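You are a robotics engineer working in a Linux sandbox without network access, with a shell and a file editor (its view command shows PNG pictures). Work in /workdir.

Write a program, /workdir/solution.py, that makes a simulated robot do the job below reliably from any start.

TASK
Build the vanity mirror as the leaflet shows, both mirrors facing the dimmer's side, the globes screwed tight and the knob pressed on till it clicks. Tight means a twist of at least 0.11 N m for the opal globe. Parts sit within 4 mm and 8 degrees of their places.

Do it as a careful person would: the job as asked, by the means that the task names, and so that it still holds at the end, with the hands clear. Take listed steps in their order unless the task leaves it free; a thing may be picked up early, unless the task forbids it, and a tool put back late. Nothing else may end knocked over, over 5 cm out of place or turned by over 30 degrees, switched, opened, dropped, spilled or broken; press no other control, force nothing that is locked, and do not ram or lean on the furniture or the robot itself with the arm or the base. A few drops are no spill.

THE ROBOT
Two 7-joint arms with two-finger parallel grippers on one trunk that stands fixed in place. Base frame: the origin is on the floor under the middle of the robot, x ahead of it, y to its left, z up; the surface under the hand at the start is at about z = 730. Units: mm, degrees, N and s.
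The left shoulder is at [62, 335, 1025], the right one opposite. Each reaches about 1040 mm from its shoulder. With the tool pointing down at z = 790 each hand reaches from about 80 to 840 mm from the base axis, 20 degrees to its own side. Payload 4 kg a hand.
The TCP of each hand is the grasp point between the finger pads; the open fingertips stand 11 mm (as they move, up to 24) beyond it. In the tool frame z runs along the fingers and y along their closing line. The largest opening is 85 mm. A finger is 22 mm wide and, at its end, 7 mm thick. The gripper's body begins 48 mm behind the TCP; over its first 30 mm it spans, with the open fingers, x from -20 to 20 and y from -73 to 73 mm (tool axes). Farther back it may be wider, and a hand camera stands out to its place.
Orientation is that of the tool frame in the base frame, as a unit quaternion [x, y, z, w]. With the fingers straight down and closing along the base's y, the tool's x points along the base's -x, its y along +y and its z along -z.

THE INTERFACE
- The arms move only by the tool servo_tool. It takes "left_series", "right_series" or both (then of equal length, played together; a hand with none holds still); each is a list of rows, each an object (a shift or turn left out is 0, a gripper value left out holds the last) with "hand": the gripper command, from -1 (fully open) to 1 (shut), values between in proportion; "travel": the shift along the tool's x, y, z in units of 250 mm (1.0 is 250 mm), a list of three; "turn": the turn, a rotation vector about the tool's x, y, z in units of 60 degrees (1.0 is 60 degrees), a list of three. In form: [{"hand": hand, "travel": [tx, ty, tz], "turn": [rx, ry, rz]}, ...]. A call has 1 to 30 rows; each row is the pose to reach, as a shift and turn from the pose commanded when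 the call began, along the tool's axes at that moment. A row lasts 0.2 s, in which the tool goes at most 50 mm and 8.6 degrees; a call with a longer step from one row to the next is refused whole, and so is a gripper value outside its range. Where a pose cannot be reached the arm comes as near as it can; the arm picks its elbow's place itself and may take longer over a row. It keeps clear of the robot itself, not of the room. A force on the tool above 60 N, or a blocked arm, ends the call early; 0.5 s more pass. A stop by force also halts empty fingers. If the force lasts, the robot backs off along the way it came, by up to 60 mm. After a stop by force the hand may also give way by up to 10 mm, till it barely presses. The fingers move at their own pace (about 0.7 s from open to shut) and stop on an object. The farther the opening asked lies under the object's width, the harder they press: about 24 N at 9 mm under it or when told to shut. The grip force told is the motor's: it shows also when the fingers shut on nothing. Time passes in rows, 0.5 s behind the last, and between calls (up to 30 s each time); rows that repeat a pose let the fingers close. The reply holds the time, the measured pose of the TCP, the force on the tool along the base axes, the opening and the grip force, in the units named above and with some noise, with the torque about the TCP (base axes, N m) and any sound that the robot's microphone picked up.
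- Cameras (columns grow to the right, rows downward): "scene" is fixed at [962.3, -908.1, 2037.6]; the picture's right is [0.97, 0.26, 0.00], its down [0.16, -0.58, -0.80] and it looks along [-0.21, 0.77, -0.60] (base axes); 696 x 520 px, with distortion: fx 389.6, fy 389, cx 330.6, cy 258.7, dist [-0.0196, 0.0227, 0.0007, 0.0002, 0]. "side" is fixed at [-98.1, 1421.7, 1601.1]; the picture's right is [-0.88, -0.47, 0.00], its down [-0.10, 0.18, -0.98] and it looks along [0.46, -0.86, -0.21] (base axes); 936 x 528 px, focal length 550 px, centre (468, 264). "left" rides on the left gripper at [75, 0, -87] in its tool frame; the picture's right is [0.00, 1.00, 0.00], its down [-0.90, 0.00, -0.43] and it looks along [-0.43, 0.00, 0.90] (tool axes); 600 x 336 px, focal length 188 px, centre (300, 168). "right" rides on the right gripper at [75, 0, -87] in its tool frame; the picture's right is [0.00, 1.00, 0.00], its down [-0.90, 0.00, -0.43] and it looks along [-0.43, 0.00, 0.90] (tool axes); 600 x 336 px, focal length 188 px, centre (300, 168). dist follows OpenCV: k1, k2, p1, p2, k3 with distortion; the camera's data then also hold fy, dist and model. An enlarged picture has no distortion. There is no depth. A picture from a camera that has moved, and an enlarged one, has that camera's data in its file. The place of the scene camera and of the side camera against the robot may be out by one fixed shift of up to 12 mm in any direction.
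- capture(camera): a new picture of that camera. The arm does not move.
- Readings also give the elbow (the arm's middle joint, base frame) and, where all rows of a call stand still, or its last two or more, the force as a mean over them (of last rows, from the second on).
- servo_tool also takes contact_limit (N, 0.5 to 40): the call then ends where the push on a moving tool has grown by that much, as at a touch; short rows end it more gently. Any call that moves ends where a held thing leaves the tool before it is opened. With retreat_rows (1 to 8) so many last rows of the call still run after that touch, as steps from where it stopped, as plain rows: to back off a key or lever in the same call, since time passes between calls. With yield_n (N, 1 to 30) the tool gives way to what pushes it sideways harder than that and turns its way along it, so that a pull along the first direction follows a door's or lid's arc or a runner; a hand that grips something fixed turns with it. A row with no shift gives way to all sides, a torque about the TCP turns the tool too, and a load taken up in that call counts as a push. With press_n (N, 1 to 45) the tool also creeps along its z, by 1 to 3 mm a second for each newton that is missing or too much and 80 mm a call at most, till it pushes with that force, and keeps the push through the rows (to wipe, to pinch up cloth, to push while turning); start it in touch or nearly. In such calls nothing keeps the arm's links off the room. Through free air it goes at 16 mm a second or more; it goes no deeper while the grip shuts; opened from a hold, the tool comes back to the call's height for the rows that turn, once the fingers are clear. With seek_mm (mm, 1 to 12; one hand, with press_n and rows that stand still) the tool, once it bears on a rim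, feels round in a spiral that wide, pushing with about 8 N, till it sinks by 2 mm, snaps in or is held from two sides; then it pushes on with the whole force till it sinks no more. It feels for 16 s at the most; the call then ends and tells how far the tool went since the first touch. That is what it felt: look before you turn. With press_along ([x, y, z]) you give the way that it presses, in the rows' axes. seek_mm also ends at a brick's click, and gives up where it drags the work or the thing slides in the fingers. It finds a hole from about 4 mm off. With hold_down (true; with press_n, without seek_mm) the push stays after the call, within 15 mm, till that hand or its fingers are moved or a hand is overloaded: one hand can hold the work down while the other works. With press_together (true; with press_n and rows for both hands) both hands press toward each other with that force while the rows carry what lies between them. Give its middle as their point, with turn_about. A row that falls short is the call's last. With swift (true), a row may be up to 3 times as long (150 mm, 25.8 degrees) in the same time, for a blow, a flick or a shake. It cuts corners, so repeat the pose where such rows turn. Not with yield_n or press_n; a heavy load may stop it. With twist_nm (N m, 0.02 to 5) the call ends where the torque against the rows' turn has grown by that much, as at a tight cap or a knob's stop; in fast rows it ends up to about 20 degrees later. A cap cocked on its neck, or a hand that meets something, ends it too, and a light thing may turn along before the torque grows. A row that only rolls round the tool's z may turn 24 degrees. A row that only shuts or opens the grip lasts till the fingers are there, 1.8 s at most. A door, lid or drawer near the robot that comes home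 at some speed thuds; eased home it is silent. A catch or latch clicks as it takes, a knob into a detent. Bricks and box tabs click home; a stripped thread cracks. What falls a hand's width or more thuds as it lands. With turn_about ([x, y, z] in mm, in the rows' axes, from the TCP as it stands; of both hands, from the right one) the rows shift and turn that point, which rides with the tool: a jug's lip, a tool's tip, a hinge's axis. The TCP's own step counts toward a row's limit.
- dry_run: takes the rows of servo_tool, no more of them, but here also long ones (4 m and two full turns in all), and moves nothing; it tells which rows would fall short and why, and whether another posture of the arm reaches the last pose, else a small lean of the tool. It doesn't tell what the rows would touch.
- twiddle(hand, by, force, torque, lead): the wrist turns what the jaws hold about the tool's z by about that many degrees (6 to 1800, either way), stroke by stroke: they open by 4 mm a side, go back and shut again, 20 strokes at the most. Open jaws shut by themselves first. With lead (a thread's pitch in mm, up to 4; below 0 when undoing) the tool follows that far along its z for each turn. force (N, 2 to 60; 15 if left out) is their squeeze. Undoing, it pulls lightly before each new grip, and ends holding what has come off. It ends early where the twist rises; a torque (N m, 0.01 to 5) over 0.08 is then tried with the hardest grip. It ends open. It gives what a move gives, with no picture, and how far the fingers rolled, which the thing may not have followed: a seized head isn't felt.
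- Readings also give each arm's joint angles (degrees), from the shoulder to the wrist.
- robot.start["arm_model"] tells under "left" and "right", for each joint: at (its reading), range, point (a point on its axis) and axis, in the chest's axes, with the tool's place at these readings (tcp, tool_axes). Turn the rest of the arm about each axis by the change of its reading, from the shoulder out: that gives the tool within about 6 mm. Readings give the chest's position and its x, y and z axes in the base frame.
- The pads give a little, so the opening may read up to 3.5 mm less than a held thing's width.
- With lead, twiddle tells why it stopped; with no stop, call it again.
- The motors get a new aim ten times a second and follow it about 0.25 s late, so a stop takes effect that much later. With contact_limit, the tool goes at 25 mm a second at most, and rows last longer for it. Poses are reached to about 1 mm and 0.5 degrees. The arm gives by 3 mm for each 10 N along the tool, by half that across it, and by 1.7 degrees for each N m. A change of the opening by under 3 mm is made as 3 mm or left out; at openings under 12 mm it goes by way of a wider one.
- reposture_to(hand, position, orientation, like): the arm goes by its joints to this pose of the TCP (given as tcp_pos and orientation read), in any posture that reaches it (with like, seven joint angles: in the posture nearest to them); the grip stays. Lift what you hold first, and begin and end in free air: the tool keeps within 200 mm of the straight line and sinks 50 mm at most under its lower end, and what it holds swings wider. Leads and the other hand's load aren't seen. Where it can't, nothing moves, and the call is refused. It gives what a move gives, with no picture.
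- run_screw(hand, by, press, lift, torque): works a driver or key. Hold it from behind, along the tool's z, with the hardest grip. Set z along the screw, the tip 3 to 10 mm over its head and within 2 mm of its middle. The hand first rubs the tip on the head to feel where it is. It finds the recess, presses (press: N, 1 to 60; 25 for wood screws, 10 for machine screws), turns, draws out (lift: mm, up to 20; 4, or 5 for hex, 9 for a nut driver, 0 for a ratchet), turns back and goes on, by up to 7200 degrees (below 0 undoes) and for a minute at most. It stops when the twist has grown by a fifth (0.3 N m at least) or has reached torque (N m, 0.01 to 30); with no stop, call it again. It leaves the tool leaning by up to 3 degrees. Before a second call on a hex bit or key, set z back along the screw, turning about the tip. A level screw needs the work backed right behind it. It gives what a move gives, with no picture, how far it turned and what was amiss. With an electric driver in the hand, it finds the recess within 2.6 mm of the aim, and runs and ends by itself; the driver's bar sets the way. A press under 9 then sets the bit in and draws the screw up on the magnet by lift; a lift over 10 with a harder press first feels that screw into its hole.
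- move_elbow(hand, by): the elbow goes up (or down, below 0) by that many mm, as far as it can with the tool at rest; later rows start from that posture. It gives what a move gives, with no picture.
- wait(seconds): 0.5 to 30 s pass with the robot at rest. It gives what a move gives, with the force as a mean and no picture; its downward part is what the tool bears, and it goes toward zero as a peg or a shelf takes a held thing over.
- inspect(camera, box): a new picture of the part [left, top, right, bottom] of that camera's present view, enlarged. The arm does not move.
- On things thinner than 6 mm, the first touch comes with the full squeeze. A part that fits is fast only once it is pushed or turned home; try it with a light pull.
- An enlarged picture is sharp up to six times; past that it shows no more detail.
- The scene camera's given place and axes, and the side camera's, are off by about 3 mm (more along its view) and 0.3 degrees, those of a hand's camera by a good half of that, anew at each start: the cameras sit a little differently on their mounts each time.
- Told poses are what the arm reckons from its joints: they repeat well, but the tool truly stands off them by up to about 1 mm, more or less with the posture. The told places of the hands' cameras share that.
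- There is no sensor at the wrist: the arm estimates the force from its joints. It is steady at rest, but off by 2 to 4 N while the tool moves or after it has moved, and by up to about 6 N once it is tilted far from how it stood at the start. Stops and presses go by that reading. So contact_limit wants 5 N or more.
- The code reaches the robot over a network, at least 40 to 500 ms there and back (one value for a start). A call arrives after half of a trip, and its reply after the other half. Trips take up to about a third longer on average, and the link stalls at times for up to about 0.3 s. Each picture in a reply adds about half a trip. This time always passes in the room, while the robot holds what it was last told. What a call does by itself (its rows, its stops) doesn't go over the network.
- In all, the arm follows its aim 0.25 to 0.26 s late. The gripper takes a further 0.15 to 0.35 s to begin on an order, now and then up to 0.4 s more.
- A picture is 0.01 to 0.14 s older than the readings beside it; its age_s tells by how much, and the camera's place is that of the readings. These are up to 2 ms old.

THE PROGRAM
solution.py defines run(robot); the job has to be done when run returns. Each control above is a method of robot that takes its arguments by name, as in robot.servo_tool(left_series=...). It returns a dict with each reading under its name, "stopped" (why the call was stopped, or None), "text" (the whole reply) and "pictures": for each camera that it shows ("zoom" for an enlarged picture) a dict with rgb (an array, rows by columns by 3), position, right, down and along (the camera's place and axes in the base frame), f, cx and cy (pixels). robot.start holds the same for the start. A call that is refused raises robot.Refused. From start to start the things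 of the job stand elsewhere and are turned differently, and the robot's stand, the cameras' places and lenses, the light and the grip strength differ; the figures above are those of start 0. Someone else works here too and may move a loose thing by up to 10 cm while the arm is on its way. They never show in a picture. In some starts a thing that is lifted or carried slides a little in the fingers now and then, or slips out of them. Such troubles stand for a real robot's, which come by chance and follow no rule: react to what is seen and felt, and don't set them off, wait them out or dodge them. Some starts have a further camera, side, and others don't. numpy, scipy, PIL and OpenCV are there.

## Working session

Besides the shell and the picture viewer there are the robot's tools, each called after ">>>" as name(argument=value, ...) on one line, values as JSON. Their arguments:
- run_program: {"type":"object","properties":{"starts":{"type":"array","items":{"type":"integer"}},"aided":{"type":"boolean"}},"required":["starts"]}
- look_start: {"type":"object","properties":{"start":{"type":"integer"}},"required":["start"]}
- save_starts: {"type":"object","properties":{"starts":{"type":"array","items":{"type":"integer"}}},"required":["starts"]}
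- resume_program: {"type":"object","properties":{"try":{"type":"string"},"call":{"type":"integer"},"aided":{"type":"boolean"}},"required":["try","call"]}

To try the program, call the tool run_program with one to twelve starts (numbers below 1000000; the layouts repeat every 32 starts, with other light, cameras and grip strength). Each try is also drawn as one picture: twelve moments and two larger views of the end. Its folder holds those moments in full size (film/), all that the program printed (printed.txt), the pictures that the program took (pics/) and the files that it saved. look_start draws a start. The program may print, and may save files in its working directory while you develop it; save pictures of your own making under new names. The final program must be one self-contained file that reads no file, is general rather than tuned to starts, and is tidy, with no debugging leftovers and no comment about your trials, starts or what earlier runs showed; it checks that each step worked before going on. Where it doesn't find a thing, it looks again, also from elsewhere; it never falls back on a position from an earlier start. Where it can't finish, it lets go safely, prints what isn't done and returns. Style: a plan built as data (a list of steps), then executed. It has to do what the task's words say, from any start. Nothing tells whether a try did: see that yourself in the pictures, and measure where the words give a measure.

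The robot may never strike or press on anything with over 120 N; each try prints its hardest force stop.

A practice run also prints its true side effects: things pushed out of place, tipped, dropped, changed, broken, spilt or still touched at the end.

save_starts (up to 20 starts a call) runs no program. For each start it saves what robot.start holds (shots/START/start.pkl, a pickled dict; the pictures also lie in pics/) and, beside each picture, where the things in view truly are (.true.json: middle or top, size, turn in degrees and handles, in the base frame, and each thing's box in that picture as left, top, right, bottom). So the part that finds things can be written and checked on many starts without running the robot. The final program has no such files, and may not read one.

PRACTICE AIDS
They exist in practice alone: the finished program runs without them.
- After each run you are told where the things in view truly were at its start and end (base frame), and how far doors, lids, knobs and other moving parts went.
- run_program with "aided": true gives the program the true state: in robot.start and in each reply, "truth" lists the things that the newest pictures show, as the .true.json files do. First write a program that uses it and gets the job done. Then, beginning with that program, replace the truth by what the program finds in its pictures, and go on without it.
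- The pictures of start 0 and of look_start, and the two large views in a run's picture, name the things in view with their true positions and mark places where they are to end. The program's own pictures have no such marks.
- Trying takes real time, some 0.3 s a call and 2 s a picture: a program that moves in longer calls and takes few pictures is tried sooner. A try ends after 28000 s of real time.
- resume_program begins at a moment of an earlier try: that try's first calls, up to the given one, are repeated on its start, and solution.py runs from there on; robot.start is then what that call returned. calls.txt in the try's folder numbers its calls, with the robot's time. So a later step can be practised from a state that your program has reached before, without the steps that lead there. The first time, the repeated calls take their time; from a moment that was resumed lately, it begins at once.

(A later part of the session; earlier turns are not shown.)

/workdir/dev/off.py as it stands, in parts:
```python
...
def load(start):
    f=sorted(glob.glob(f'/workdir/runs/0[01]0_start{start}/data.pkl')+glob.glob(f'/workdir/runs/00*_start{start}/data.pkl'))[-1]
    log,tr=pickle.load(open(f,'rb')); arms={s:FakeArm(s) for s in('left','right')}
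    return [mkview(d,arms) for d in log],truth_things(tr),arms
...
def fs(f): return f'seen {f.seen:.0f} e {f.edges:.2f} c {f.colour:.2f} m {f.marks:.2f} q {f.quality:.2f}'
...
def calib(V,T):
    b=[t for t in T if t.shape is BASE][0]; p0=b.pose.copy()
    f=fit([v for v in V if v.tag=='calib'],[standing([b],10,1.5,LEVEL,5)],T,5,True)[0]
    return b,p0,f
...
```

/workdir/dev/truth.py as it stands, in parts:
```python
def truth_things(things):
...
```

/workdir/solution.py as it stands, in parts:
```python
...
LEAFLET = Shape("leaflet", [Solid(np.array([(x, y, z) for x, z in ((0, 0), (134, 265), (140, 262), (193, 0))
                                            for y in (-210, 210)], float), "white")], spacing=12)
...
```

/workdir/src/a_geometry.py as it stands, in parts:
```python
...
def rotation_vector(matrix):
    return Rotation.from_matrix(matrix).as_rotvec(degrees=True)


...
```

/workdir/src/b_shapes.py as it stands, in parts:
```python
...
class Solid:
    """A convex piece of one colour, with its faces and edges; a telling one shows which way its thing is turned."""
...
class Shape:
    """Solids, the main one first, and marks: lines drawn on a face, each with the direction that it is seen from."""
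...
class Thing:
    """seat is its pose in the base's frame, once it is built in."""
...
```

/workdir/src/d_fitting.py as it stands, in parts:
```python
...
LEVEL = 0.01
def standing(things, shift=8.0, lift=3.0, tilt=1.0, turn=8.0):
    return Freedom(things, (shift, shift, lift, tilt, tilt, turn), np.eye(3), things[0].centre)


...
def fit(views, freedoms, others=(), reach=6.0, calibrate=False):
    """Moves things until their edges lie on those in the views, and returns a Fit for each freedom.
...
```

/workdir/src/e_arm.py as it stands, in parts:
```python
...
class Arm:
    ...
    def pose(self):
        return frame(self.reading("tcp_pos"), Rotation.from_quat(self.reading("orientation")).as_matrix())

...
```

```bash
cd /workdir && cat src/j_watch.py src/k_job.py dev/debug.py dev/off.py dev/truth.py dev/ex2.py
```

```text
# ---------------------------------------------------------------- keeping track of the things

STOCK = {BASE: 1, LEAFLET: 1, BAR: 1, POST: 2, PANEL: 1, POST_REST: 1, GLOBE_REST: 1, MAGNIFIER_REST: 1,
         GLOBE: 4, MAGNIFIER: 1, KNOB: 1}
GOOD_FIT = 0.5


def outline(thing):
    return carried(thing.pose, thing.shape.corners)


class Watch(Crew):
    """Finds the things, and finds them again when they are no longer where they were."""

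    def __init__(self, robot):
        super().__init__(robot)
        self.surveys = 0

    def survey(self):
        """Pictures of the whole work area; each survey takes them from other places than the last."""
        elevations = ((83, 70, 60), (65, 75, 55))[self.surveys % 2]
        azimuths = ((0, 180), (30, 330, 150, 210), (60, 300, 120, 240))[self.surveys % 3]
        self.surveys += 1
        return Chart([self.look(rectangle(140, 250, MAT_Z + 15, x, y), 430, elevations, azimuths)
                      for y in (-300, 30, 360) for x in (330, 490, 650)])

    def missing(self, shape):
        return STOCK[shape] - len(self.world.all(shape))

    def take_stock(self):
        world, chart = self.world, self.survey()
        world.mat = world.mat or chart.mat()
        if world.mat is None:
            raise Trouble("the mat was not found")
        on_mat = carried(world.mat.pose, rectangle(140, 420, 0))[:, :2]
        for shape in STOCK:
            if self.missing(shape):
                area = (on_mat.min(axis=0), on_mat.max(axis=0)) if shape.solids[0].tone == "oak" else WORK_AREA
                chart.find(world, shape, USUAL_LIES[shape], self.missing(shape), area)
        absent = [shape.name for shape in (BASE, LEAFLET, *HANDLING) if self.missing(shape)]
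        if absent and (self.surveys < 3 or self.missing(BASE)):
            raise Trouble("not found: " + ", ".join(absent))
        world.base = world.all(BASE)[0]
        for panel in world.all(PANEL):
            world.things.append(Thing(PANEL_REST, panel.pose @ level(0, 0, -5, 90)))
        self.views = chart.views

    def calibrate(self):
        """Finds how the cameras sit on the hands, from views of the base from all sides."""
        world, base, views = self.world, self.world.base, []
        for arm, (azimuth, elevation) in itertools.product(self.arms, ((0, 80), (90, 55), (180, 80), (270, 55))):
            for _, pose in itertools.islice(viewpoints(world, [arm], outline(base), 280, (elevation, 68, 45),
                                                       (azimuth, azimuth - 30, azimuth + 30), base), 1):
                self.go(arm, pose)
                views.append(self.picture(arm, outline(base)))
        result = best_fit(views, base, lookalikes(base), lambda: standing([base], 8, 2, 0.2), world.things, 7)
        if result.quality < GOOD_FIT:
            self.search(base)
            raise Trouble("the base was not where it had been")
        marks = [base] + world.all(GLOBE_REST) + world.all(MAGNIFIER_REST) + world.all(POST_REST)
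        fit(views + self.views, [standing([thing], 8, 2, 0.2) for thing in marks], world.things, 4, calibrate=True)
        for thing in [world.mat] + [thing for thing in world.things if thing not in marks]:
            fit(self.views, [standing([thing], 4, 2, 3 if thing.shape in HANDLING else 0.2, 5)], world.things, 4)

    def examine(self, thing):
        """Measures a thing from above and from its broad side; tells whether it is there."""
        points, distance, others = outline(thing), 170 + 0.7 * thing.shape.radius, self.world.things
        broadside = heading((levelled(thing) if thing.shape in HANDLING else thing.pose)[:3, 1])
        views = [self.look(points, distance, (80, 65, 55), subject=thing)]
        azimuths = [broadside + turn for turn in (0, 30, 150, 180, 210, 330)]
        views.append(self.look(points, distance, (50, 60, 40), azimuths, subject=thing))
        starts = [motion(np.array([0, 0, 0, 0, 0, turn]), np.eye(3), thing.centre) @ thing.pose for turn in (0, -20, 20)]
        best_fit(views, thing, starts, lambda: standing([thing], 8, 4, 6, 12), others, 8)
        return best_fit(views, thing, lookalikes(thing), lambda: standing([thing], 2, 2, 3, 3), others, 2).quality > GOOD_FIT

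    def search(self, thing):
        """Looks for a thing that has left its place: close by from two sides, then all over the table."""
        world, shape, spot = self.world, thing.shape, thing.centre
        members = world.assembly() if thing is world.base else [thing]
        world.things = [other for other in world.things if other not in members]
        lies = USUAL_LIES[shape] + FALLEN_LIES.get(shape, [])
        try:
            for attempt in range(4):
                if attempt < 2:
                    near = rectangle(150, 150, MAT_Z + 15, *spot[:2])
                    chart = Chart([self.look(near, 430, (83, 70, 60), range(azimuth, azimuth + 360, 180))
                                   for azimuth in (45 * attempt, 45 * attempt + 90)])
                else:
                    chart = self.survey()
                for floor in (MAT_Z, world.base.pose[2, 3]):
                    for found in chart.find(world, shape, lies, 1, floor=floor):
                        if self.examine(found):
                            thing.pose = found.pose
                            return world.things.remove(found)
                        world.things.remove(found)
        finally:
            world.things += members
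            world.set_base(world.base.pose)
        raise Fatal(f"the {shape.name} was not found")

    def locate(self, thing):
        before = thing.pose
        if not self.examine(thing):
            thing.pose = before
            self.search(thing)

    def locate_base(self):
        world, before = self.world, self.world.base.pose
        view = self.look(outline(world.base), 330, (65, 55, 75), subject=world.base)
        if fit([view], [standing(world.assembly(), 3, 0.5, 0.1, 2)], world.things, 5)[0].quality < GOOD_FIT:
            world.set_base(before)
            self.search(world.base)


# ---------------------------------------------------------------- the work

class Job(Watch):

    def hosts(self, place):
        return self.world.assembly() if place.host is self.world.base else [place.host] if place.host else []

    def pick_up(self, part, transfer):
        arm, handling, before = transfer.arm, HANDLING[part.shape], part.pose
        self.go(arm, backed(transfer.tool, STAND_OFF))
        arm.fingers(handling.opening)
        result = fit([self.picture(arm, outline(part))], [standing([part], 1.5, 0.4, 0.5, 2)], self.world.things, 3)[0]
        if result.quality < GOOD_FIT or apart(before, part.pose)[0] > 5:
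            part.pose = before
            raise Trouble(f"the {part.shape.name} is no longer where it was")
        tool = part.pose @ inv(before) @ transfer.tool
        arm.move(backed(tool, STAND_OFF - 10))
        if arm.feel(tool, 8, 5) and apart(arm.pose, tool)[0] > 2:
            raise Trouble(f"the hand met something on its way to the {part.shape.name}")
        arm.fingers(max(handling.width - 12, 0))
        if abs(arm.opening - handling.width + 1) > 3.5:
            raise Trouble(f"the fingers did not close on the {part.shape.name}")
        arm.load, arm.in_hand, part.seat = part, inv(transfer.grasp), None
        arm.move(shifted(arm.aim, Z * 32), 6)

    def sight(self, arm, place):
        """Measures the part in the fingers and what it goes into, in the same pictures."""
        part, hosts, others = arm.load, self.hosts(place), self.world.things
        handling = HANDLING[part.shape]
        part.pose = held = arm.pose @ arm.in_hand
        views = [self.picture(arm, np.vstack([outline(part), carried(place.pose, part.shape.corners)]))]
        views += [self.picture(arm, np.vstack([outline(host) for host in hosts]))] if hosts else []
        axes, pivot = arm.pose[:3, :3], carried(held, handling.point)

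        def gripped():
            return Freedom([part], (2.0, 0.7, 2.0, 0.7, 3.0, 0.7), axes, pivot)

        result = fit(views, [gripped()], others, 3)[0]
        if result.quality < 0.65 or apart(held, part.pose)[0] > 2:
            slides = [motion(np.array([0, 0, slide, 0, turn, 0]), axes, pivot) @ held
                      for slide in (0, 6, 12) for turn in (0, -6, 6, -14, 14)]
            result = best_fit(views[:1], part, slides, gripped, others, 5)
        if result.quality < 0.4:
            raise Trouble(f"the {part.shape.name} is not seen in the fingers")
        if hosts:
            if fit(views, [gripped(), standing(hosts, 3, 1, 0.3, 1.5)], others, 4)[1].quality < 0.4:
                raise Trouble(f"the {hosts[0].shape.name} is no longer where it was")
        arm.in_hand = inv(arm.pose) @ part.pose

    def tool_at(self, arm, place):
        """The tool's pose with the held part at the place, and the place as the part will be turned in it."""
        access = Access(Room(self.world, [arm.load]), arm, HANDLING[arm.load.shape], place, inv(arm.in_hand)[None])
        tool = access.best(0)[1]
        if tool is None:
            raise Trouble(f"the {arm.load.shape.name} cannot be put there as it sits in the fingers")
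        return Place(place.host, place.offset @ inv(place.pose) @ tool @ arm.in_hand, place.depth)

    def lower(self, arm, place):
        """Lowers the held part into its place, feeling round for the way in where it meets a rim."""
        tool = place.pose @ inv(arm.in_hand)
        arm.move(shifted(tool, Z * (place.depth + 4)), 4)
        for _ in range(3):
            arm.feel(shifted(arm.aim, Z * (tool[2, 3] - 1 - arm.aim[2, 3])))
            if arm.pose[2, 3] - tool[2, 3] < 3 or not place.depth:
                return
            arm.press_down(8, 3, seek_mm=3)
            arm.relieve()

    def let_go(self, arm):
        part = arm.load
        part.pose = arm.pose @ arm.in_hand
        arm.load = None
        arm.fingers(HANDLING[part.shape].opening)
        arm.move(backed(arm.aim, STAND_OFF), 10)

    def put_down(self, arm, place):
        part = arm.load
        place = self.tool_at(arm, place)
        self.go(arm, shifted(place.pose @ inv(arm.in_hand), Z * (place.depth + 35)))
        self.sight(arm, place)
        for _ in range(3):
            arm.move(shifted(place.pose @ inv(arm.in_hand), Z * (place.depth + 7)), 8)
            self.sight(arm, place)
            self.lower(arm, place)
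            self.sight(arm, place)
            if norm(part.centre - carried(place.pose, part.shape.centre)) < 3.5:
                return self.let_go(arm)
            arm.move(shifted(arm.aim, Z * (place.pose[2, 3] + place.depth + 7 - part.pose[2, 3])), 5)
        raise Trouble(f"the {part.shape.name} did not go in")

    def check_seat(self, part, seat, view):
        """Measures a part against the base and takes it as built in if it is at its seat."""
        world = self.world
        part.seat, part.pose = None, world.base.pose @ seat
        result = fit([view], [Freedom([part], (2, 2, 1, 1, 1, 3), np.eye(3), part.pose[:3, 3]),
                              standing(world.assembly(), 1, 0.5, 0.2, 0.5)], world.things, 3)[0]
        distance, turn = apart(part.pose, world.base.pose @ seat)
        if result.quality < GOOD_FIT or distance > 3.5 or turn > 6:
            raise Trouble(f"the {part.shape.name} is not seen at its place")
        part.seat = inv(world.base.pose) @ part.pose

    def build_in(self, shape, seat, depth):
        """Takes a loose part of the shape to its seat on the base."""
        world = self.world
        place = Place(world.base, seat, depth)
        self.locate_base()
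        loose = [thing for thing in world.all(shape) if thing.seat is None]
        if not loose:
            raise Fatal(f"no {shape.name} was found")
        part = min(loose, key=lambda thing: Planner(world, self.arms, thing).plan(place).cost) if len(loose) > 1 else loose[0]
        for _ in range(4):
            self.locate(part)
            transfer = Planner(world, self.arms, part).plan(place)
            if transfer.arm is None:
                raise Trouble(f"no grasp takes the {shape.name} to its place")
            self.pick_up(part, transfer)
            self.put_down(transfer.arm, transfer.place)
            if transfer.place is place:
                view = self.picture(transfer.arm, np.vstack([outline(part), outline(world.base)]))
                nearest = min(seat @ HANDLING[shape].symmetries, key=lambda pose: apart(world.base.pose @ pose, part.pose)[1])
                return self.check_seat(part, nearest, view)
        raise Trouble(f"the {shape.name} got no nearer to its place")

    def seated(self, seat):
        return min(self.world.assembly()[1:], key=lambda thing: apart(thing.seat, seat)[0])

    def reach_for(self, part, handling):
        """Brings a hand to stand off from a built-in part; returns the arm and the tool's pose at the part."""
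        place = Place(None, part.pose)
        room = Room(self.world, [part])
        choices = [(access.best(index)[0] + penalty, arm, access.best(index)[1]) for arm in self.arms
                   for access in [Access(room, arm, handling, place, handling.grasps)]
                   for index, penalty in enumerate(handling.penalties)]
        cost, arm, tool = min(choices, key=lambda choice: choice[0])
        if tool is None:
            raise Trouble(f"no hand gets at the {part.shape.name}")
        grasp = inv(part.pose) @ tool
        self.go(arm, backed(tool, STAND_OFF))
        arm.fingers(handling.opening)
        view = self.picture(arm, np.vstack([outline(part), outline(self.world.base)]))
        if fit([view], [standing(self.world.assembly(), 2, 0.7, 0.3, 1)], self.world.things, 4)[0].quality < GOOD_FIT:
            raise Trouble("the base is no longer where it was")
        return arm, part.pose @ grasp

    def screw_tight(self, seat):
        globe = self.seated(seat)
        arm, tool = self.reach_for(globe, TWISTING)
        arm.move(backed(tool, 35), 12)
        arm.feel(tool, 8, 5)
        for _ in range(4):
            reply = arm.twiddle(720, lead=THREAD_PITCH, torque=TIGHTENING_NM, force=15)
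            if "torque asked for" in str(reply["stopped"]) + reply["text"]:
                break
        arm.fingers(TWISTING.opening + 6)
        arm.move(backed(arm.aim, STAND_OFF), 10)
        self.check_seat(globe, seat @ level(0, 0, 0, heading((inv(seat) @ globe.seat)[:3, 0])),
                        self.picture(arm, np.vstack([outline(globe), outline(self.world.base)])))

    def press_home(self, seat):
        knob = self.seated(seat)
        arm, tool = self.reach_for(knob, PRESSING)
        arm.fingers(0.0)
        arm.move(shifted(tool, Z * 12), 10)
        arm.feel(shifted(tool, -Z * 4))
        heard = len(self.link.sounds)
        arm.press_down(25)
        arm.move(shifted(arm.aim, Z * 20), 10)
        arm.move(backed(arm.aim, STAND_OFF), 15)
        if not self.link.sounds[heard:]:
            raise Trouble("the knob did not click")

    def clear_hands(self):
        for arm in self.arms:
            self.park(arm)

    def recover(self):
        raise Fatal("no recovery yet")


THREAD_PITCH, TIGHTENING_NM = 2.0, 0.18
TWISTING = Handling(GLOBE, 36.0, (0, 0, 0), (Y,), (0,), ((0, 14),), ALL_ROUND)
PRESSING = Handling(KNOB, 0.0, (0, 0, 18), (Y,), (10, 17, 25, 35), ((9, 0),), ALL_ROUND)


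# ---------------------------------------------------------------- the plan

@dataclass
class Step:
    title: str
    action: object
    arguments: tuple = ()


def make_plan():
    """The leaflet's steps; seats are poses in the base's frame, each with the depth that the part goes in."""
    knob = level(55, -30, 0)
    plan = [Step("find the parts", Job.take_stock),
            Step("measure the base", Job.calibrate),
            Step("stand the first post in the base", Job.build_in, (POST, level(-100, 22, -22, 0), 22)),
            Step("stand the second post in the base", Job.build_in, (POST, level(100, 22, -22, 180), 22)),
            Step("slide the mirror panel between the posts", Job.build_in, (PANEL, level(0, 22, 0), 140)),
            Step("lay the light bar on the posts", Job.build_in, (BAR, level(0, 22, 128), 12))]
    for number, x in enumerate(LAMP_PLACES, 1):
        plan += [Step(f"set globe {number} in its socket", Job.build_in, (GLOBE, level(x, 22, 189), 8)),
                 Step(f"screw globe {number} tight", Job.screw_tight, (level(x, 22, 183),))]
    return plan + [Step("stand the magnifier in the base", Job.build_in, (MAGNIFIER, level(-55, -30, 40), 16)),
                   Step("set the knob on its shaft", Job.build_in, (KNOB, shifted(knob, 2 * Z), 9)),
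                   Step("press the knob on till it clicks", Job.press_home, (knob,))]


def run(robot):
    job, plan = Job(robot), make_plan()
    for number, step in enumerate(plan):
        for _ in range(3):
            try:
                step.action(job, *step.arguments)
                print("done:", step.title)
                break
            except Trouble as trouble:
                print(f"{step.title}: {trouble}")
                if any(arm.load for arm in job.arms):
                    return
        else:
            return
    job.clear_hands()


# ================= DEV ONLY =================
import pickle as _pk, time as _tm, traceback as _tb, os as _os
_LOG=open('debug.txt','w'); _VIEWS=[]; _FITS=[]; _J=[None]; _TRUTH=[None]
def _p(*a):
    t=_J[0].link.readings.get('time_s',0) if _J[0] else 0
    print(f'{t:.0f}',*a,file=_LOG,flush=True)
def _v(v,n=1): return ','.join(f'{x:.{n}f}' for x in v)
def _ps(T): return f'{_v(T[:3,3])} y{heading(T[:3,0]):.1f} t{angle(T[:3,2],Z):.1f}'
def _fs(f): return f's{f.seen:.0f} e{f.edges:.2f} m{f.marks:.2f} q{f.quality:.2f}'
_NAMES={'vanity mirror base':BASE,'grooved post':POST,'mirror panel':PANEL,'light bar':BAR,'round magnifier':MAGNIFIER,'opal globe':GLOBE,'dimmer knob':KNOB,
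 'oak magnifier rest':MAGNIFIER_REST,'oak globe rest':GLOBE_REST,'oak post rest':POST_REST,'oak mirror rest':PANEL_REST,'vanity mirror leaflet':LEAFLET,'purple work mat':MAT}
def _terr(th):
    if not _TRUTH[0]: return ''
    c=[t for t in _TRUTH[0] if _NAMES.get(t['name']) is th.shape]
    if not c: return ''
    t=min(c,key=lambda t:norm(th.centre-t['centre']))
    return f"T {_v(th.centre-t['centre'])} y{t['yaw']:.0f} t{t['tilt']}"
_call0=Link.call
def _call(self,control,**a):
    r=_call0(self,control,**a); self.n=getattr(self,'n',0)+1
    if r.get('truth'): _TRUTH[0]=r['truth'] if isinstance(r['truth'],list) else r['truth']['things']
    o={k:v for k,v in a.items() if not k.endswith(('series','along'))}
    if control!='inspect' and (r.get('stopped') or r.get('heard') or control=='twiddle' or 'press_n' in a):
        side='left' if 'left_series' in a or a.get('hand')=='left' else 'right'
        _p(f'  call {self.n}',control,o,'stop:',str(r.get('stopped'))[:75],'heard:',r.get('heard'),'pos',r.get(side+'_tcp_pos'),'F',r.get(side+'_contact_force'),'w',r.get(side+'_gripper_width'),
           {k:v for k,v in r.items() if not k.startswith(('left','right','chest','stopped')) and k not in('text','pictures','truth','stopped','heard','time_s')})
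    return r
Link.call=_call
_view0=View.__init__
def _view(self,picture,source,robot):
    _view0(self,picture,source,robot); self.k=len(_VIEWS)
    _VIEWS.append(dict(side=source.name,told=self.told,robot=robot,rgb=self.rgb,f=self.f,middle=self.middle,truth=_TRUTH[0],n=source.link.n))
View.__init__=_view
_fit0=fit; _DEPTH=[0]
def _state(things): return [(t.shape.name,t.pose.copy(),id(t)) for t in things]
def fit(views,freedoms,others=(),reach=6.0,calibrate=False):
    before=[_state(f.things) for f in freedoms]
    r=_fit0(views,freedoms,others,reach,calibrate)
    _FITS.append(dict(views=[v.k for v in views],before=before,after=[_state(f.things) for f in freedoms],others=_state(others),reach=reach,
        free=[(f.spreads,f.axes,f.pivot) for f in freedoms],mounts={c.name:c.error for c in [a.camera for a in _J[0].arms]+[_J[0].scene]}))
    if not _DEPTH[0]:
        for f,x,b in zip(freedoms,r,before):
            t=f.things[0]; d=apart(b[0][1],t.pose)
            _p(f'    fit#{len(_FITS)-1} v{views[0].k if views else 0}+{len(views)}',t.shape.name,_fs(x),_ps(t.pose),f'mv {d[0]:.1f}/{d[1]:.1f}',_terr(t))
    return r
_best0=best_fit
def best_fit(views,thing,poses,freedom,others,reach):
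    _DEPTH[0]+=1; p0=thing.pose
    try: r=_best0(views,thing,poses,freedom,others,reach)
    finally: _DEPTH[0]-=1
    d=apart(p0,thing.pose)
    _p(f'    best#{len(_FITS)-len(poses)}+{len(poses)} v{views[0].k if views else 0}+{len(views)}',thing.shape.name,_fs(r),_ps(thing.pose),f'mv {d[0]:.1f}/{d[1]:.1f}',_terr(thing))
    return r
_find0=Chart.find
def _find(self,world,shape,*a,**k):
    _DEPTH[0]+=1
    try: r=_find0(self,world,shape,*a,**k)
    finally: _DEPTH[0]-=1
    _p('    find',shape.name,[(_ps(t.pose),_terr(t)) for t in r]); return r
Chart.find=_find
_plan0=Planner.plan
def _plan(self,place):
    t0=_tm.process_time(); r=_plan0(self,place)
    _p('  plan',self.part.shape.name,np.round(self.part.centre),f'cost {r.cost:.1f} cpu {_tm.process_time()-t0:.1f}',*([r.arm.side,'direct' if r.place is place else 'STOP '+_ps(r.place.pose),
       'lean',round(angle(r.tool[:3,2],-Z)),'tilt',round(angle(r.grasp[:3,2],-Z))] if r.arm else []))
    return r
Planner.plan=_plan
def _wrap(cls,name):
    f0=getattr(cls,name)
    def f(self,*a,**k):
        _J[0]=self
        _p(f'{name} (call {getattr(self.link,"n",0)})',*[x.shape.name if isinstance(x,Thing) else x.name if isinstance(x,Shape) else x.side if isinstance(x,Arm) else '' for x in a])
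        try: return f0(self,*a,**k)
        except (Trouble,Fatal) as e: _p(f'!! {name}:',type(e).__name__,e); raise
    setattr(cls,name,f)
for _n in ('take_stock','calibrate','examine','search','locate_base','pick_up','sight','lower','let_go','put_down','check_seat','build_in','screw_tight','press_home','recover','set_aside'):
    if hasattr(Job,_n): _wrap(Job,_n)
_run0=run
def run(robot):
    import builtins
    t0=_tm.time(); tr=robot.start.get('truth'); _TRUTH[0]=tr if isinstance(tr,list) or tr is None else tr['things']
    try: _run0(robot)
    except Exception: _tb.print_exc(file=_LOG); print(_tb.format_exc()[-600:])
    _LOG.flush(); _pk.dump((_VIEWS,_FITS),open('data.pkl','wb'))
    print(f'real {_tm.time()-t0:.0f} cpu {_tm.process_time():.0f} views {len(_VIEWS)}')
import pickle,glob,time,sys,types,json
exec(''.join(open(f).read() for f in sorted(glob.glob('/workdir/src/*.py')))+open('/workdir/dev/truth.py').read())
from PIL import Image
class FakeArm:
    def __init__(s,side): s.name=side; s.error=np.eye(4); s.arm=side!='scene'; s.play=(2,2,2.5,.2,.2,.2) if s.arm else (10,10,10,.35,.35,.35)
def mkview(d,arms):
    v=View.__new__(View); v.source=arms[d['side']]
    if 'tool' in d: d=dict(d,told=d['tool']@d['on_tool'],robot=[(d['tool'],[block(*b.T)*(1,k,1) for b in hand_boxes(d['opening'])[:5] for k in(1,-1)])])
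    for k in ('told','robot','rgb','f','middle'): setattr(v,k,d[k])
    v.tag=d.get('tag'); v.thing=d.get('thing'); return v
def load(start):
    f=sorted(glob.glob(f'/workdir/runs/0[01]0_start{start}/data.pkl')+glob.glob(f'/workdir/runs/00*_start{start}/data.pkl'))[-1]
    log,tr=pickle.load(open(f,'rb')); arms={s:FakeArm(s) for s in('left','right')}
    return [mkview(d,arms) for d in log],truth_things(tr),arms
STARTS=[1,2,3,5,6,7,8,9,10,15]
def mont(ims,cols,out='/workdir/pics/m1.png',sc=1):
    ims=[cv2.resize(i if i.ndim==3 else np.dstack([i]*3),None,fx=sc,fy=sc,interpolation=cv2.INTER_AREA) for i in ims]
    h=max(i.shape[0] for i in ims); w=max(i.shape[1] for i in ims); W=np.zeros((h*((len(ims)+cols-1)//cols),w*cols,3),'u1')
    for k,i in enumerate(ims): W[k//cols*h:k//cols*h+i.shape[0],k%cols*w:k%cols*w+i.shape[1]]=i
    Image.fromarray(W).save(out)
def overlay(v,things,others=(),sc=1):
    im=cv2.resize(v.rgb,None,fx=sc,fy=sc,interpolation=cv2.INTER_CUBIC)
    for th in things:
        t=Tracing(v,th,others)
        if len(t.points)==0: continue
        for p in t.project(v.camera)[0]: cv2.circle(im,tuple(np.round(((p+.5)*sc-.5)*4).astype(int)),3,(0,255,0),-1,cv2.LINE_AA,2)
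    return im
def fs(f): return f'seen {f.seen:.0f} e {f.edges:.2f} c {f.colour:.2f} m {f.marks:.2f} q {f.quality:.2f}'
def ps(T): return f'{np.round(T[:3,3],1)} yaw {heading(T[:3,0]):.1f} tilt {angle(T[:3,2],Z):.1f}'
def calib(V,T):
    b=[t for t in T if t.shape is BASE][0]; p0=b.pose.copy()
    f=fit([v for v in V if v.tag=='calib'],[standing([b],10,1.5,LEVEL,5)],T,5,True)[0]
    return b,p0,f
def crop(v,th,T,rad,size=330,sc=2,pt=None):
    im=overlay(v,[th],T,sc); p,d=v.project(th.centre if pt is None else pt); c=((p+.5)*sc).astype(int); r=int(rad*v.f/d*sc)
    im=cv2.copyMakeBorder(im,r+200,r+200,r+200,r+200,0); c=c+200
    return cv2.resize(im[c[1]:c[1]+2*r,c[0]:c[0]+2*r],(size,size),interpolation=cv2.INTER_AREA)
def toneim(v):
    t=v.tones; cols=dict(white=(255,255,255),brass=(255,255,0),oak=(110,60,20),pink=(255,0,0),purple=(0,0,160))
    im=np.zeros(v.rgb.shape,np.float32)
    for k in ('purple','oak','white','pink','brass'):
        im=im*(1-t[k][...,None])+t[k][...,None]*cols[k]
    return im.astype('u1')
SH={s.name:s for s in (BASE,POST,PANEL,BAR,GLOBE,MAGNIFIER,KNOB,MAT,LEAFLET,POST_REST,PANEL_REST,GLOBE_REST,MAGNIFIER_REST)}
class Run:
    def __init__(s,pat):
        s.dir=sorted(glob.glob(f'/workdir/runs/{pat}'))[-1]
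        s.raw,s.fits=pickle.load(open(s.dir+'/data.pkl','rb')); s.arms={k:FakeArm(k) for k in('left','right','scene')}
        s.V=[mkview(d,s.arms) for d in s.raw]
        for v,d in zip(s.V,s.raw): v.truth=d['truth']
        for k,m in s.fits[-1]['mounts'].items(): s.arms[k].error=m
    def case(s,i,when='after'):
        F=s.fits[i]; d={}
        def th(e): return d.setdefault(e[2],Thing(SH[e[0]],e[1].copy()))
        groups=[[th(e) for e in g] for g in F[when]]; others=[th(e) for e in F['others']]
        return [s.V[k] for k in F['views']],[Freedom(g,*f) for g,f in zip(groups,F['free'])],others,F['reach']
    def show(s,i,sc=1):
        V,Fr,O,_=s.case(i); th=[t for f in Fr for t in f.things]
        return [overlay(v,th,O+[t for t in th if t not in O],sc) for v in V]
def truth_things(things):
    table={'vanity mirror base':(BASE,10,0),'grooved post':(POST,-81,0),'mirror panel':(PANEL,-63.5,0),'light bar':(BAR,-16,0),'round magnifier':(MAGNIFIER,15,0),
    'opal globe':(GLOBE,3,0),'dimmer knob':(KNOB,-9,0),'oak magnifier rest':(MAGNIFIER_REST,-11,90),'purple work mat':(MAT,3,90),'oak globe rest':(GLOBE_REST,-9,90),
    'oak post rest':(POST_REST,-12,90),'oak mirror rest':(PANEL_REST,-11,90),'vanity mirror leaflet':(LEAFLET,-133,90)}
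    out=[]
    for t in things:
        if t['name'] not in table: continue
        sh,dz,dy=table[t['name']]; c=t['centre']; T=level(c[0],c[1],c[2]+dz,t['yaw']+dy)
        if sh is LEAFLET: T=T@frame((-96.5,0,0))
        th=Thing(sh,T); th.raw=t; out.append(th)
    return out
def run(robot):
    c=Crew(robot); out=[]
    def err(arm,goal,tag):
        tip=np.array([0,0,125.]); e=carried(arm.pose,tip)-carried(goal,tip)
        out.append(f'{tag}: tip {np.round(e,1)} rot {np.round(rotation_vector(arm.pose[:3,:3]@goal[:3,:3].T),2)}')
    for arm,(x,y,yaw) in ((c.arms[0],(500,150,95)),(c.arms[0],(620,200,0)),(c.arms[1],(400,-100,200)),(c.arms[1],(520,-50,-60))):
        g=frame((x,y,1020),tool_axes(np.zeros(3),yaw))
        c.go(arm,shifted(g,Z*28)); err(arm,shifted(g,Z*28),'high')
        arm.move(g,8); err(arm,g,'low')
        for k in range(2):
            aim=g@inv(arm.pose)@arm.aim
            arm.move(shifted(aim,Z*12),8); arm.move(aim,4); err(arm,g,' corr')
        arm.feel(shifted(arm.aim,-Z*8)); err(arm,shifted(g,-Z*8),' -8')
        arm.feel(shifted(arm.aim,-Z*20)); err(arm,shifted(g,-Z*28),' -28')
        arm.move(shifted(arm.aim,Z*60))
    print('\n'.join(out))
    p=robot.start['pictures']['scene']; print({k:v for k,v in p.items() if k!='rgb'})
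    z=robot.inspect(camera='scene',box=[232,300,348,387])['pictures']['zoom']; print({k:v for k,v in z.items() if k!='rgb'},z['rgb'].shape)
```

View /workdir/start0/pics/000_scene.png

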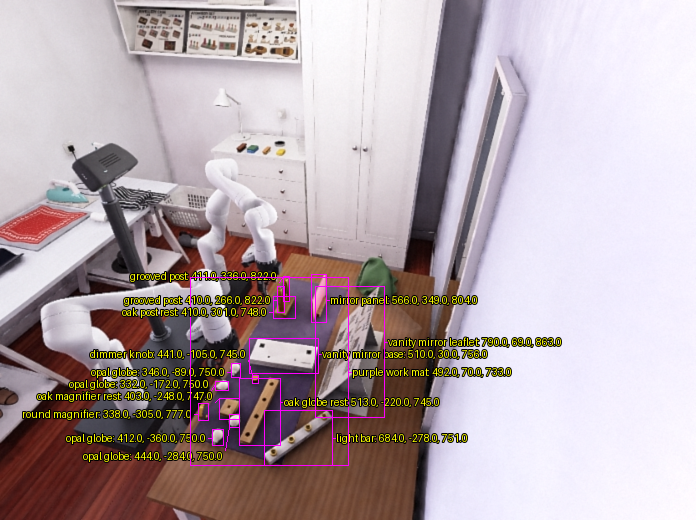

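```bash
cd /workdir && ls runs/011_start0 runs/011_start0/film pics shots | head -80; nproc; free -g | head -2; cat shots/0/pics/*scene*.true.json | head -c 2500
```

```text
pics:
leaf.png
m1.png
m2.png

runs/011_start0:
calls.txt
data.pkl
debug.txt
film
film.png
pics
printed.txt
solution.py

runs/011_start0/film:
00_0s.png
01_19s.png
02_54s.png
03_74s.png
04_92s.png
05_119s.png
06_144s.png
07_186s.png
08_220s.png
09_273s.png
10_345s.png
11_396s.png

shots:
0
1
10
11
12
13
14
15
2
3
4
5
6
7
8
9
2
               total        used        free      shared  buff/cache   available
Mem:               3           0           3           0           0           3
{"time_s": 0.0, "things": [{"name": "vanity mirror base", "centre": [510.0, 30.0, 756.0], "size": [260.0, 110.0, 41.0], "yaw": 5.0, "tilt": 0, "foot_top_z": [736.0, 777.0], "box": [249, 338, 318, 373]}, {"name": "grooved post", "centre": [411.0, 336.0, 822.0], "size": [20.0, 20.0, 162.0], "yaw": -91.0, "tilt": 0, "foot_top_z": [741.0, 903.0], "box": [283, 276, 289, 301]}, {"name": "grooved post", "centre": [410.0, 266.0, 822.0], "size": [20.0, 20.0, 162.0], "yaw": 179.0, "tilt": 0, "foot_top_z": [741.0, 903.0], "box": [277, 286, 284, 312]}, {"name": "mirror panel", "centre": [566.0, 349.0, 804.0], "size": [190.0, 6.0, 127.0], "yaw": -91.0, "tilt": 0, "foot_top_z": [741.0, 868.0], "box": [311, 274, 326, 322]}, {"name": "light bar", "centre": [684.0, -278.0, 751.0], "size": [260.0, 34.0, 32.0], "yaw": 54.0, "tilt": 3, "foot_top_z": [730.0, 771.0], "box": [264, 410, 332, 465]}, {"name": "round magnifier", "centre": [338.0, -305.0, 777.0], "size": [52.0, 16.0, 82.0], "yaw": 100.0, "tilt": 0, "foot_top_z": [736.0, 818.0], "box": [198, 403, 208, 420]}, {"name": "opal globe", "centre": [444.0, -284.0, 750.0], "size": [36.0, 36.0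, 52.0], "yaw": -165.0, "tilt": 71, "foot_top_z": [719.0, 782.0], "box": [229, 414, 239, 427]}, {"name": "opal globe", "centre": [346.0, -89.0, 750.0], "size": [36.0, 36.0, 52.0], "yaw": -143.0, "tilt": 71, "foot_top_z": [719.0, 782.0], "box": [231, 363, 240, 377]}, {"name": "opal globe", "centre": [332.0, -172.0, 750.0], "size": [36.0, 36.0, 52.0], "yaw": 169.0, "tilt": 70, "foot_top_z": [721.0, 779.0], "box": [215, 381, 228, 390]}, {"name": "opal globe", "centre": [412.0, -360.0, 750.0], "size": [36.0, 36.0, 52.0], "yaw": -67.0, "tilt": 70, "foot_top_z": [721.0, 779.0], "box": [212, 429, 223, 445]}, {"name": "dimmer knob", "centre": [441.0, -105.0, 745.0], "size": [26.0, 26.0, 18.0], "yaw": 76.0, "tilt": 0, "foot_top_z": [736.0, 754.0], "box": [252, 375, 258, 383]}, {"name": "oak magnifier rest", "centre": [403.0, -248.0, 747.0], "size": [60.0, 50.0, 22.0], "yaw": -91.0, "tilt": 0, "foot_top_z": [736.0, 758.0], "box": [219, 398, 239, 419]}, {"name": "purple work mat", "centre": [492.0, 70.0, 733.0], "size": [900.0, 340.0, 6.0], "yaw": -91.0, "tilt": 0, "foot_top_z": [730.0, 736.0], "box": [190, 277, 348, 465]}, {"name": "oak globe rest", "centre": [513.0, -220.0, 745.0], "size": [260.0, 40.0, 18.0], "yaw": -91.0, "tilt": 0, "foot_top_z": [736.0, 754.0], "box": [239, 378, 280, 445]}, {"name": "oak post rest", "centre": [410.0, 301.0, 748.
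```

View /workdir/pics/leaf.png

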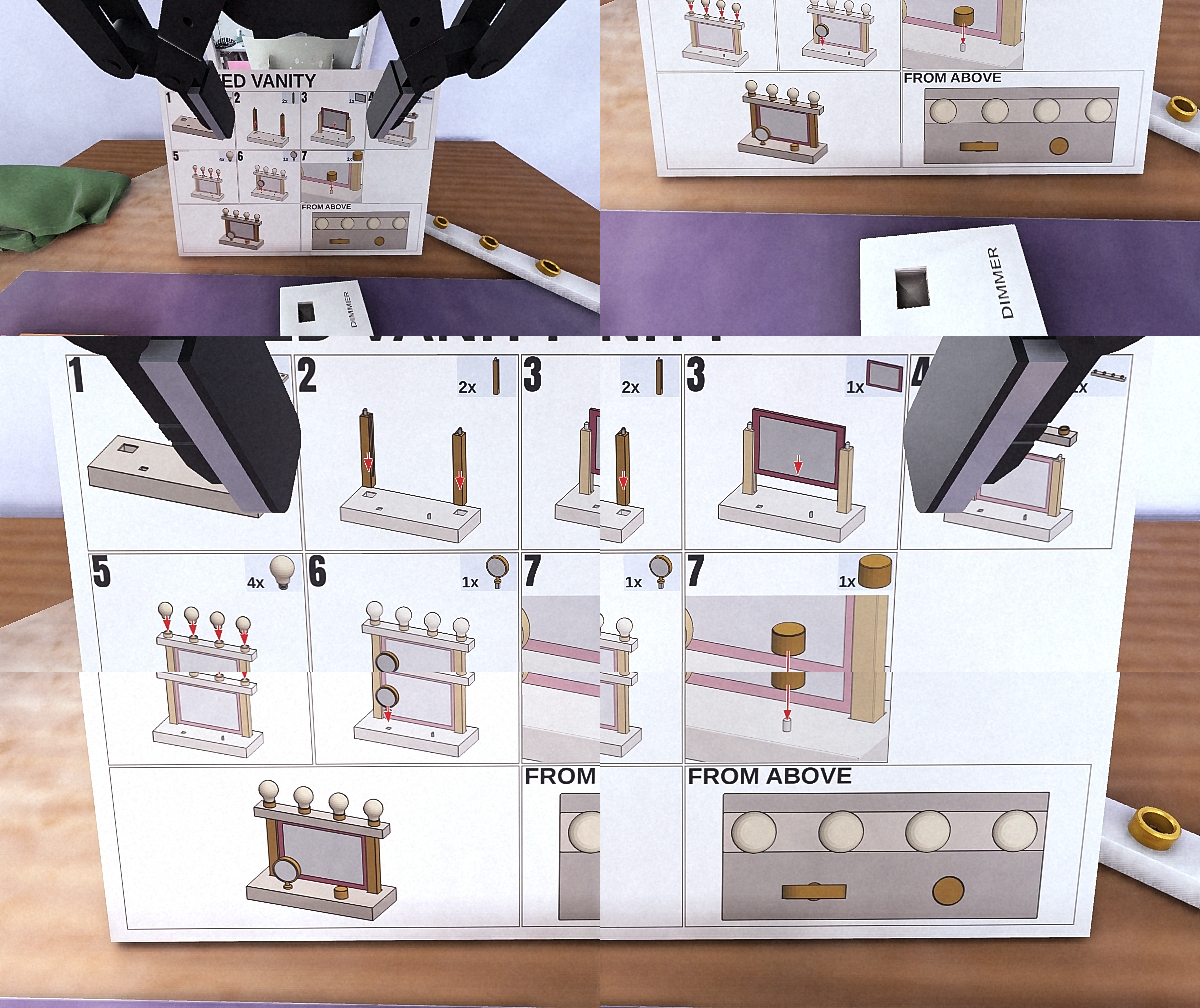

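View /workdir/runs/011_start0/film.png

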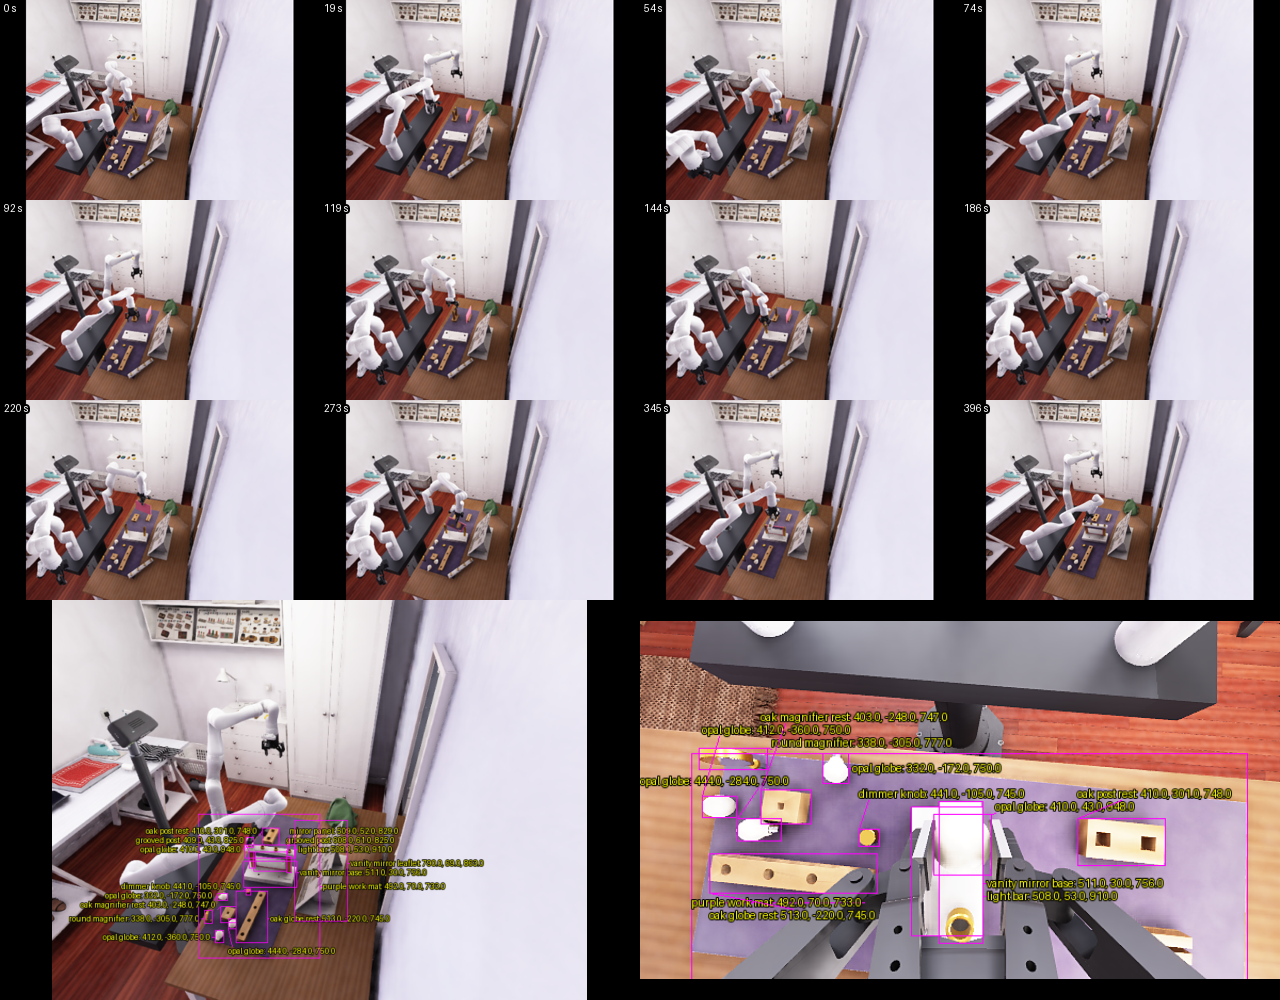

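```bash
cd /workdir && export PYTHONPATH=$PYTHONPATH:/workdir/dev && cat > /tmp/t1.py <<'EOF'
from off import *
for st in (1,5,7,15):
    V,T,arms=load(st); b,p0,f=calib(V,T)
    print(st,fs(f),np.round(b.pose[:3,3]-p0[:3,3],1),[ (np.round(a.error[:3,3],1),np.round(rotation_vector(a.error[:3,:3]),2)) for a in arms.values()])
    L=[t for t in T if t.shape is LEAFLET][0]; print('  raw',L.raw['centre'],L.raw['size'],L.raw['yaw'], set(v.tag for v in V))
    sv=[v for v in V if v.tag=='survey']
    for ap in (134,150,165,180,190):
        sh=Shape("leaflet",[Solid(np.array([(x,y,z) for x,z in ((0,0),(ap,265),(ap+3,262),(193,0)) for y in(-210,210)],float),'white')],spacing=30)
        th=Thing(sh,L.pose.copy()); th.pose[2,3]=730
        r=fit(sv,[standing([th],8,0.01,LEVEL,3)],[t for t in T if t is not L],8)[0]
        print('    ',ap,fs(r),np.round(th.pose[:3,3]-L.pose[:3,3],1))
EOF
python /tmp/t1.py
```

```text
1 seen 6340 e 0.91 c 0.96 m 0.76 q 0.90 [-0.8 -1.  -0.4] [(array([ 0.3,  1.2, -5.8]), array([ 0.14, -0.03,  0.13])), (array([-0. , -1.1,  0.8]), array([ 0.09, -0.  , -0.17]))]Traceback (most recent call last):
  File "/tmp/t1.py", line 5, in <module>
    L=[t for t in T if t.shape is LEAFLET][0]; print('  raw',L.raw['centre'],L.raw['size'],L.raw['yaw'], set(v.tag for v in V))
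      ~~~~~~~~~~~~~~~~~~~~~~~~~~~~~~~~~~~~^^^
IndexError: list index out of range
```

```bash
cd /workdir && export PYTHONPATH=$PYTHONPATH:/workdir/dev && cat dev/collect.py && cat > /tmp/t1.py <<'EOF'
from off import *
for st in (1,2,5,7,15):
    V,T,arms=load(st); b,p0,f=calib(V,T)
    print(st,fs(f),np.round(b.pose[:3,3]-p0[:3,3],1),[ (np.round(a.error[:3,3],1),np.round(rotation_vector(a.error[:3,:3]),2)) for a in arms.values()])
    tr=json.load(open(glob.glob(f'/workdir/shots/{st}/pics/*scene*.true.json')[0]))['things']
    L=[t for t in truth_things(tr) if t.shape is LEAFLET]
    if not L: continue
    L=L[0]; print('  raw',L.raw['centre'],L.raw['size'],L.raw['yaw'], set(v.tag for v in V))
    sv=[v for v in V if v.tag=='survey']
    for ap in (134,150,165,180,190):
        sh=Shape("leaflet",[Solid(np.array([(x,y,z) for x,z in ((0,0),(ap,265),(ap+3,262),(193,0)) for y in(-210,210)],float),'white')],spacing=30)
        th=Thing(sh,L.pose.copy()); th.pose[2,3]=730
        r=fit(sv,[standing([th],8,0.01,LEVEL,3)],[t for t in T if t is not L],8)[0]
        print('    ',ap,fs(r),np.round(th.pose[:3,3]-L.pose[:3,3],1))
EOF
python /tmp/t1.py
```

```text
import pickle, time
def run(robot):
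    c=Crew(robot); w=c.world; t0=time.time()
    tr=robot.start['truth']; w.things=truth_things(tr if isinstance(tr,list) else tr['things'])
    w.mat=w.all(MAT)[0]; w.base=w.all(BASE)[0]
    if not w.all(LEAFLET): w.things.append(Thing(LEAFLET,w.mat.pose@frame((200,0,-6))))
    log=[]
    def keep(tag,v,th=None):
        if v is None: print('no view',tag); return
        log.append(dict(tag=tag,side=v.arm.side,tool=v.tool,opening=v.opening,rgb=v.rgb,f=v.f,middle=v.middle,on_tool=v.on_tool,thing=None if th is None else th.raw))
    for x,y in [(-100,-300),(130,-300),(100,-20),(-80,-20),(-80,280),(130,280)]:
        keep('survey',c.look(carried(w.mat.pose,rectangle(140,250,15,x,y)),430,(83,70,60),(0,180),border=10))
    for arm in c.arms:
        used=[]
        for k in range(4):
            az=[a for a in range(0,360,30) if all(abs(wrap(a-u))>=60 for u in used)]
            v=c.look(carried(w.base.pose,BASE.corners),(290,250,290,250)[k],((80,65,50),(55,65,45))[k%2],az,[arm],w.base)
            keep('calib',v,w.base)
            if v: used.append(heading(-v.tool[:3,0]))
    for th in w.things:
        if th.shape in (POST,PANEL,BAR,GLOBE,MAGNIFIER,KNOB):
            pts=carried(th.pose,th.shape.corners) if th.shape is not GLOBE else th.pose[:3,3]+block((-24,24),(-24,24),(-15,18))
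            d=170+th.shape.radius*0.7
            v=c.look(pts,d,(80,65,55),subject=th); keep('close',v,th)
            if v:
                a0=heading(-v.tool[:3,0])
                keep('close',c.look(pts,d,(55,65,45),[a for a in range(0,360,30) if 60<=abs(wrap(a-a0))<=120],subject=th),th)
    pickle.dump((log,[t.raw for t in w.things if hasattr(t,'raw')]),open('data.pkl','wb'))
    print('real',time.time()-t0,'cpu',time.process_time())
1 seen 6340 e 0.91 c 0.96 m 0.76 q 0.90 [-0.8 -1.  -0.4] [(array([ 0.3,  1.2, -5.8]), array([ 0.14, -0.03,  0.13])), (array([-0. , -1.1,  0.8]), array([ 0.09, -0.  , -0.17]))]
2 seen 8584 e 0.91 c 0.91 m 0.68 q 0.88 [ 0.1 -0.3  0.1] [(array([-0.4,  2.2, -0.6]), array([ 0.12, -0.07,  0.03])), (array([-1. , -0.6, -2.6]), array([ 0.01,  0.08, -0.01]))]
  raw [743.0, 70.0, 863.0] [420.0, 193.0, 265.0] -90.0 {'close', 'survey', 'calib'}
     134 seen 1897 e 0.82 c 0.95 m 0.50 q 0.80 [1.2 0.2 0. ]
     150 seen 1367 e 0.90 c 1.00 m 0.50 q 0.90 [1.2 1.5 0. ]
     165 seen 1610 e 0.86 c 0.94 m 0.50 q 0.84 [1.3 0.5 0. ]
     180 seen 1625 e 0.84 c 0.93 m 0.50 q 0.81 [1.3 0.4 0. ]
     190 seen 1658 e 0.81 c 0.93 m 0.50 q 0.79 [1.2 0.4 0. ]
5 seen 5860 e 0.95 c 0.99 m 0.78 q 0.94 [-0.6 -0.  -1. ] [(array([-2.2,  0.8,  1. ]), array([0.18, 0.09, 0.09])), (array([0.9, 1.3, 0.2]), array([-0.01, -0.12,  0.04]))]
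7 seen 8454 e 0.94 c 0.93 m 0.72 q 0.91 [-0.3  0.8 -0. ] [(array([-0.5,  1.4,  1.9]), array([ 0.17, -0.14, -0.08])), (array([ 1.7,  0. , -0.2]), array([ 0.11, -0.06, -0.13]))]
  raw [740.0, 43.0, 863.0] [420.0, 193.0, 265.0] -90.0 {'close', 'survey', 'calib'}
     134 seen 1865 e 0.84 c 1.00 m 0.50 q 0.84 [0.7 1.2 0. ]
     150 seen 1406 e 0.92 c 1.00 m 0.50 q 0.92 [0.7 2.5 0. ]
     165 seen 1363 e 0.89 c 0.96 m 0.50 q 0.88 [ 0.7  0.5 -0. ]
     180 seen 1792 e 0.83 c 0.95 m 0.50 q 0.82 [0.7 1.3 0. ]
     190 seen 1803 e 0.82 c 0.95 m 0.50 q 0.80 [0.7 1.4 0. ]
15 seen 8544 e 0.92 c 0.90 m 0.72 q 0.89 [ 0.2  0.8 -0.2] [(array([ 1.9, -1.5,  2.5]), array([ 0.11,  0.15, -0.04])), (array([ 1.1, -1. , -2.3]), array([-0.03, -0.04, -0.04]))]
```

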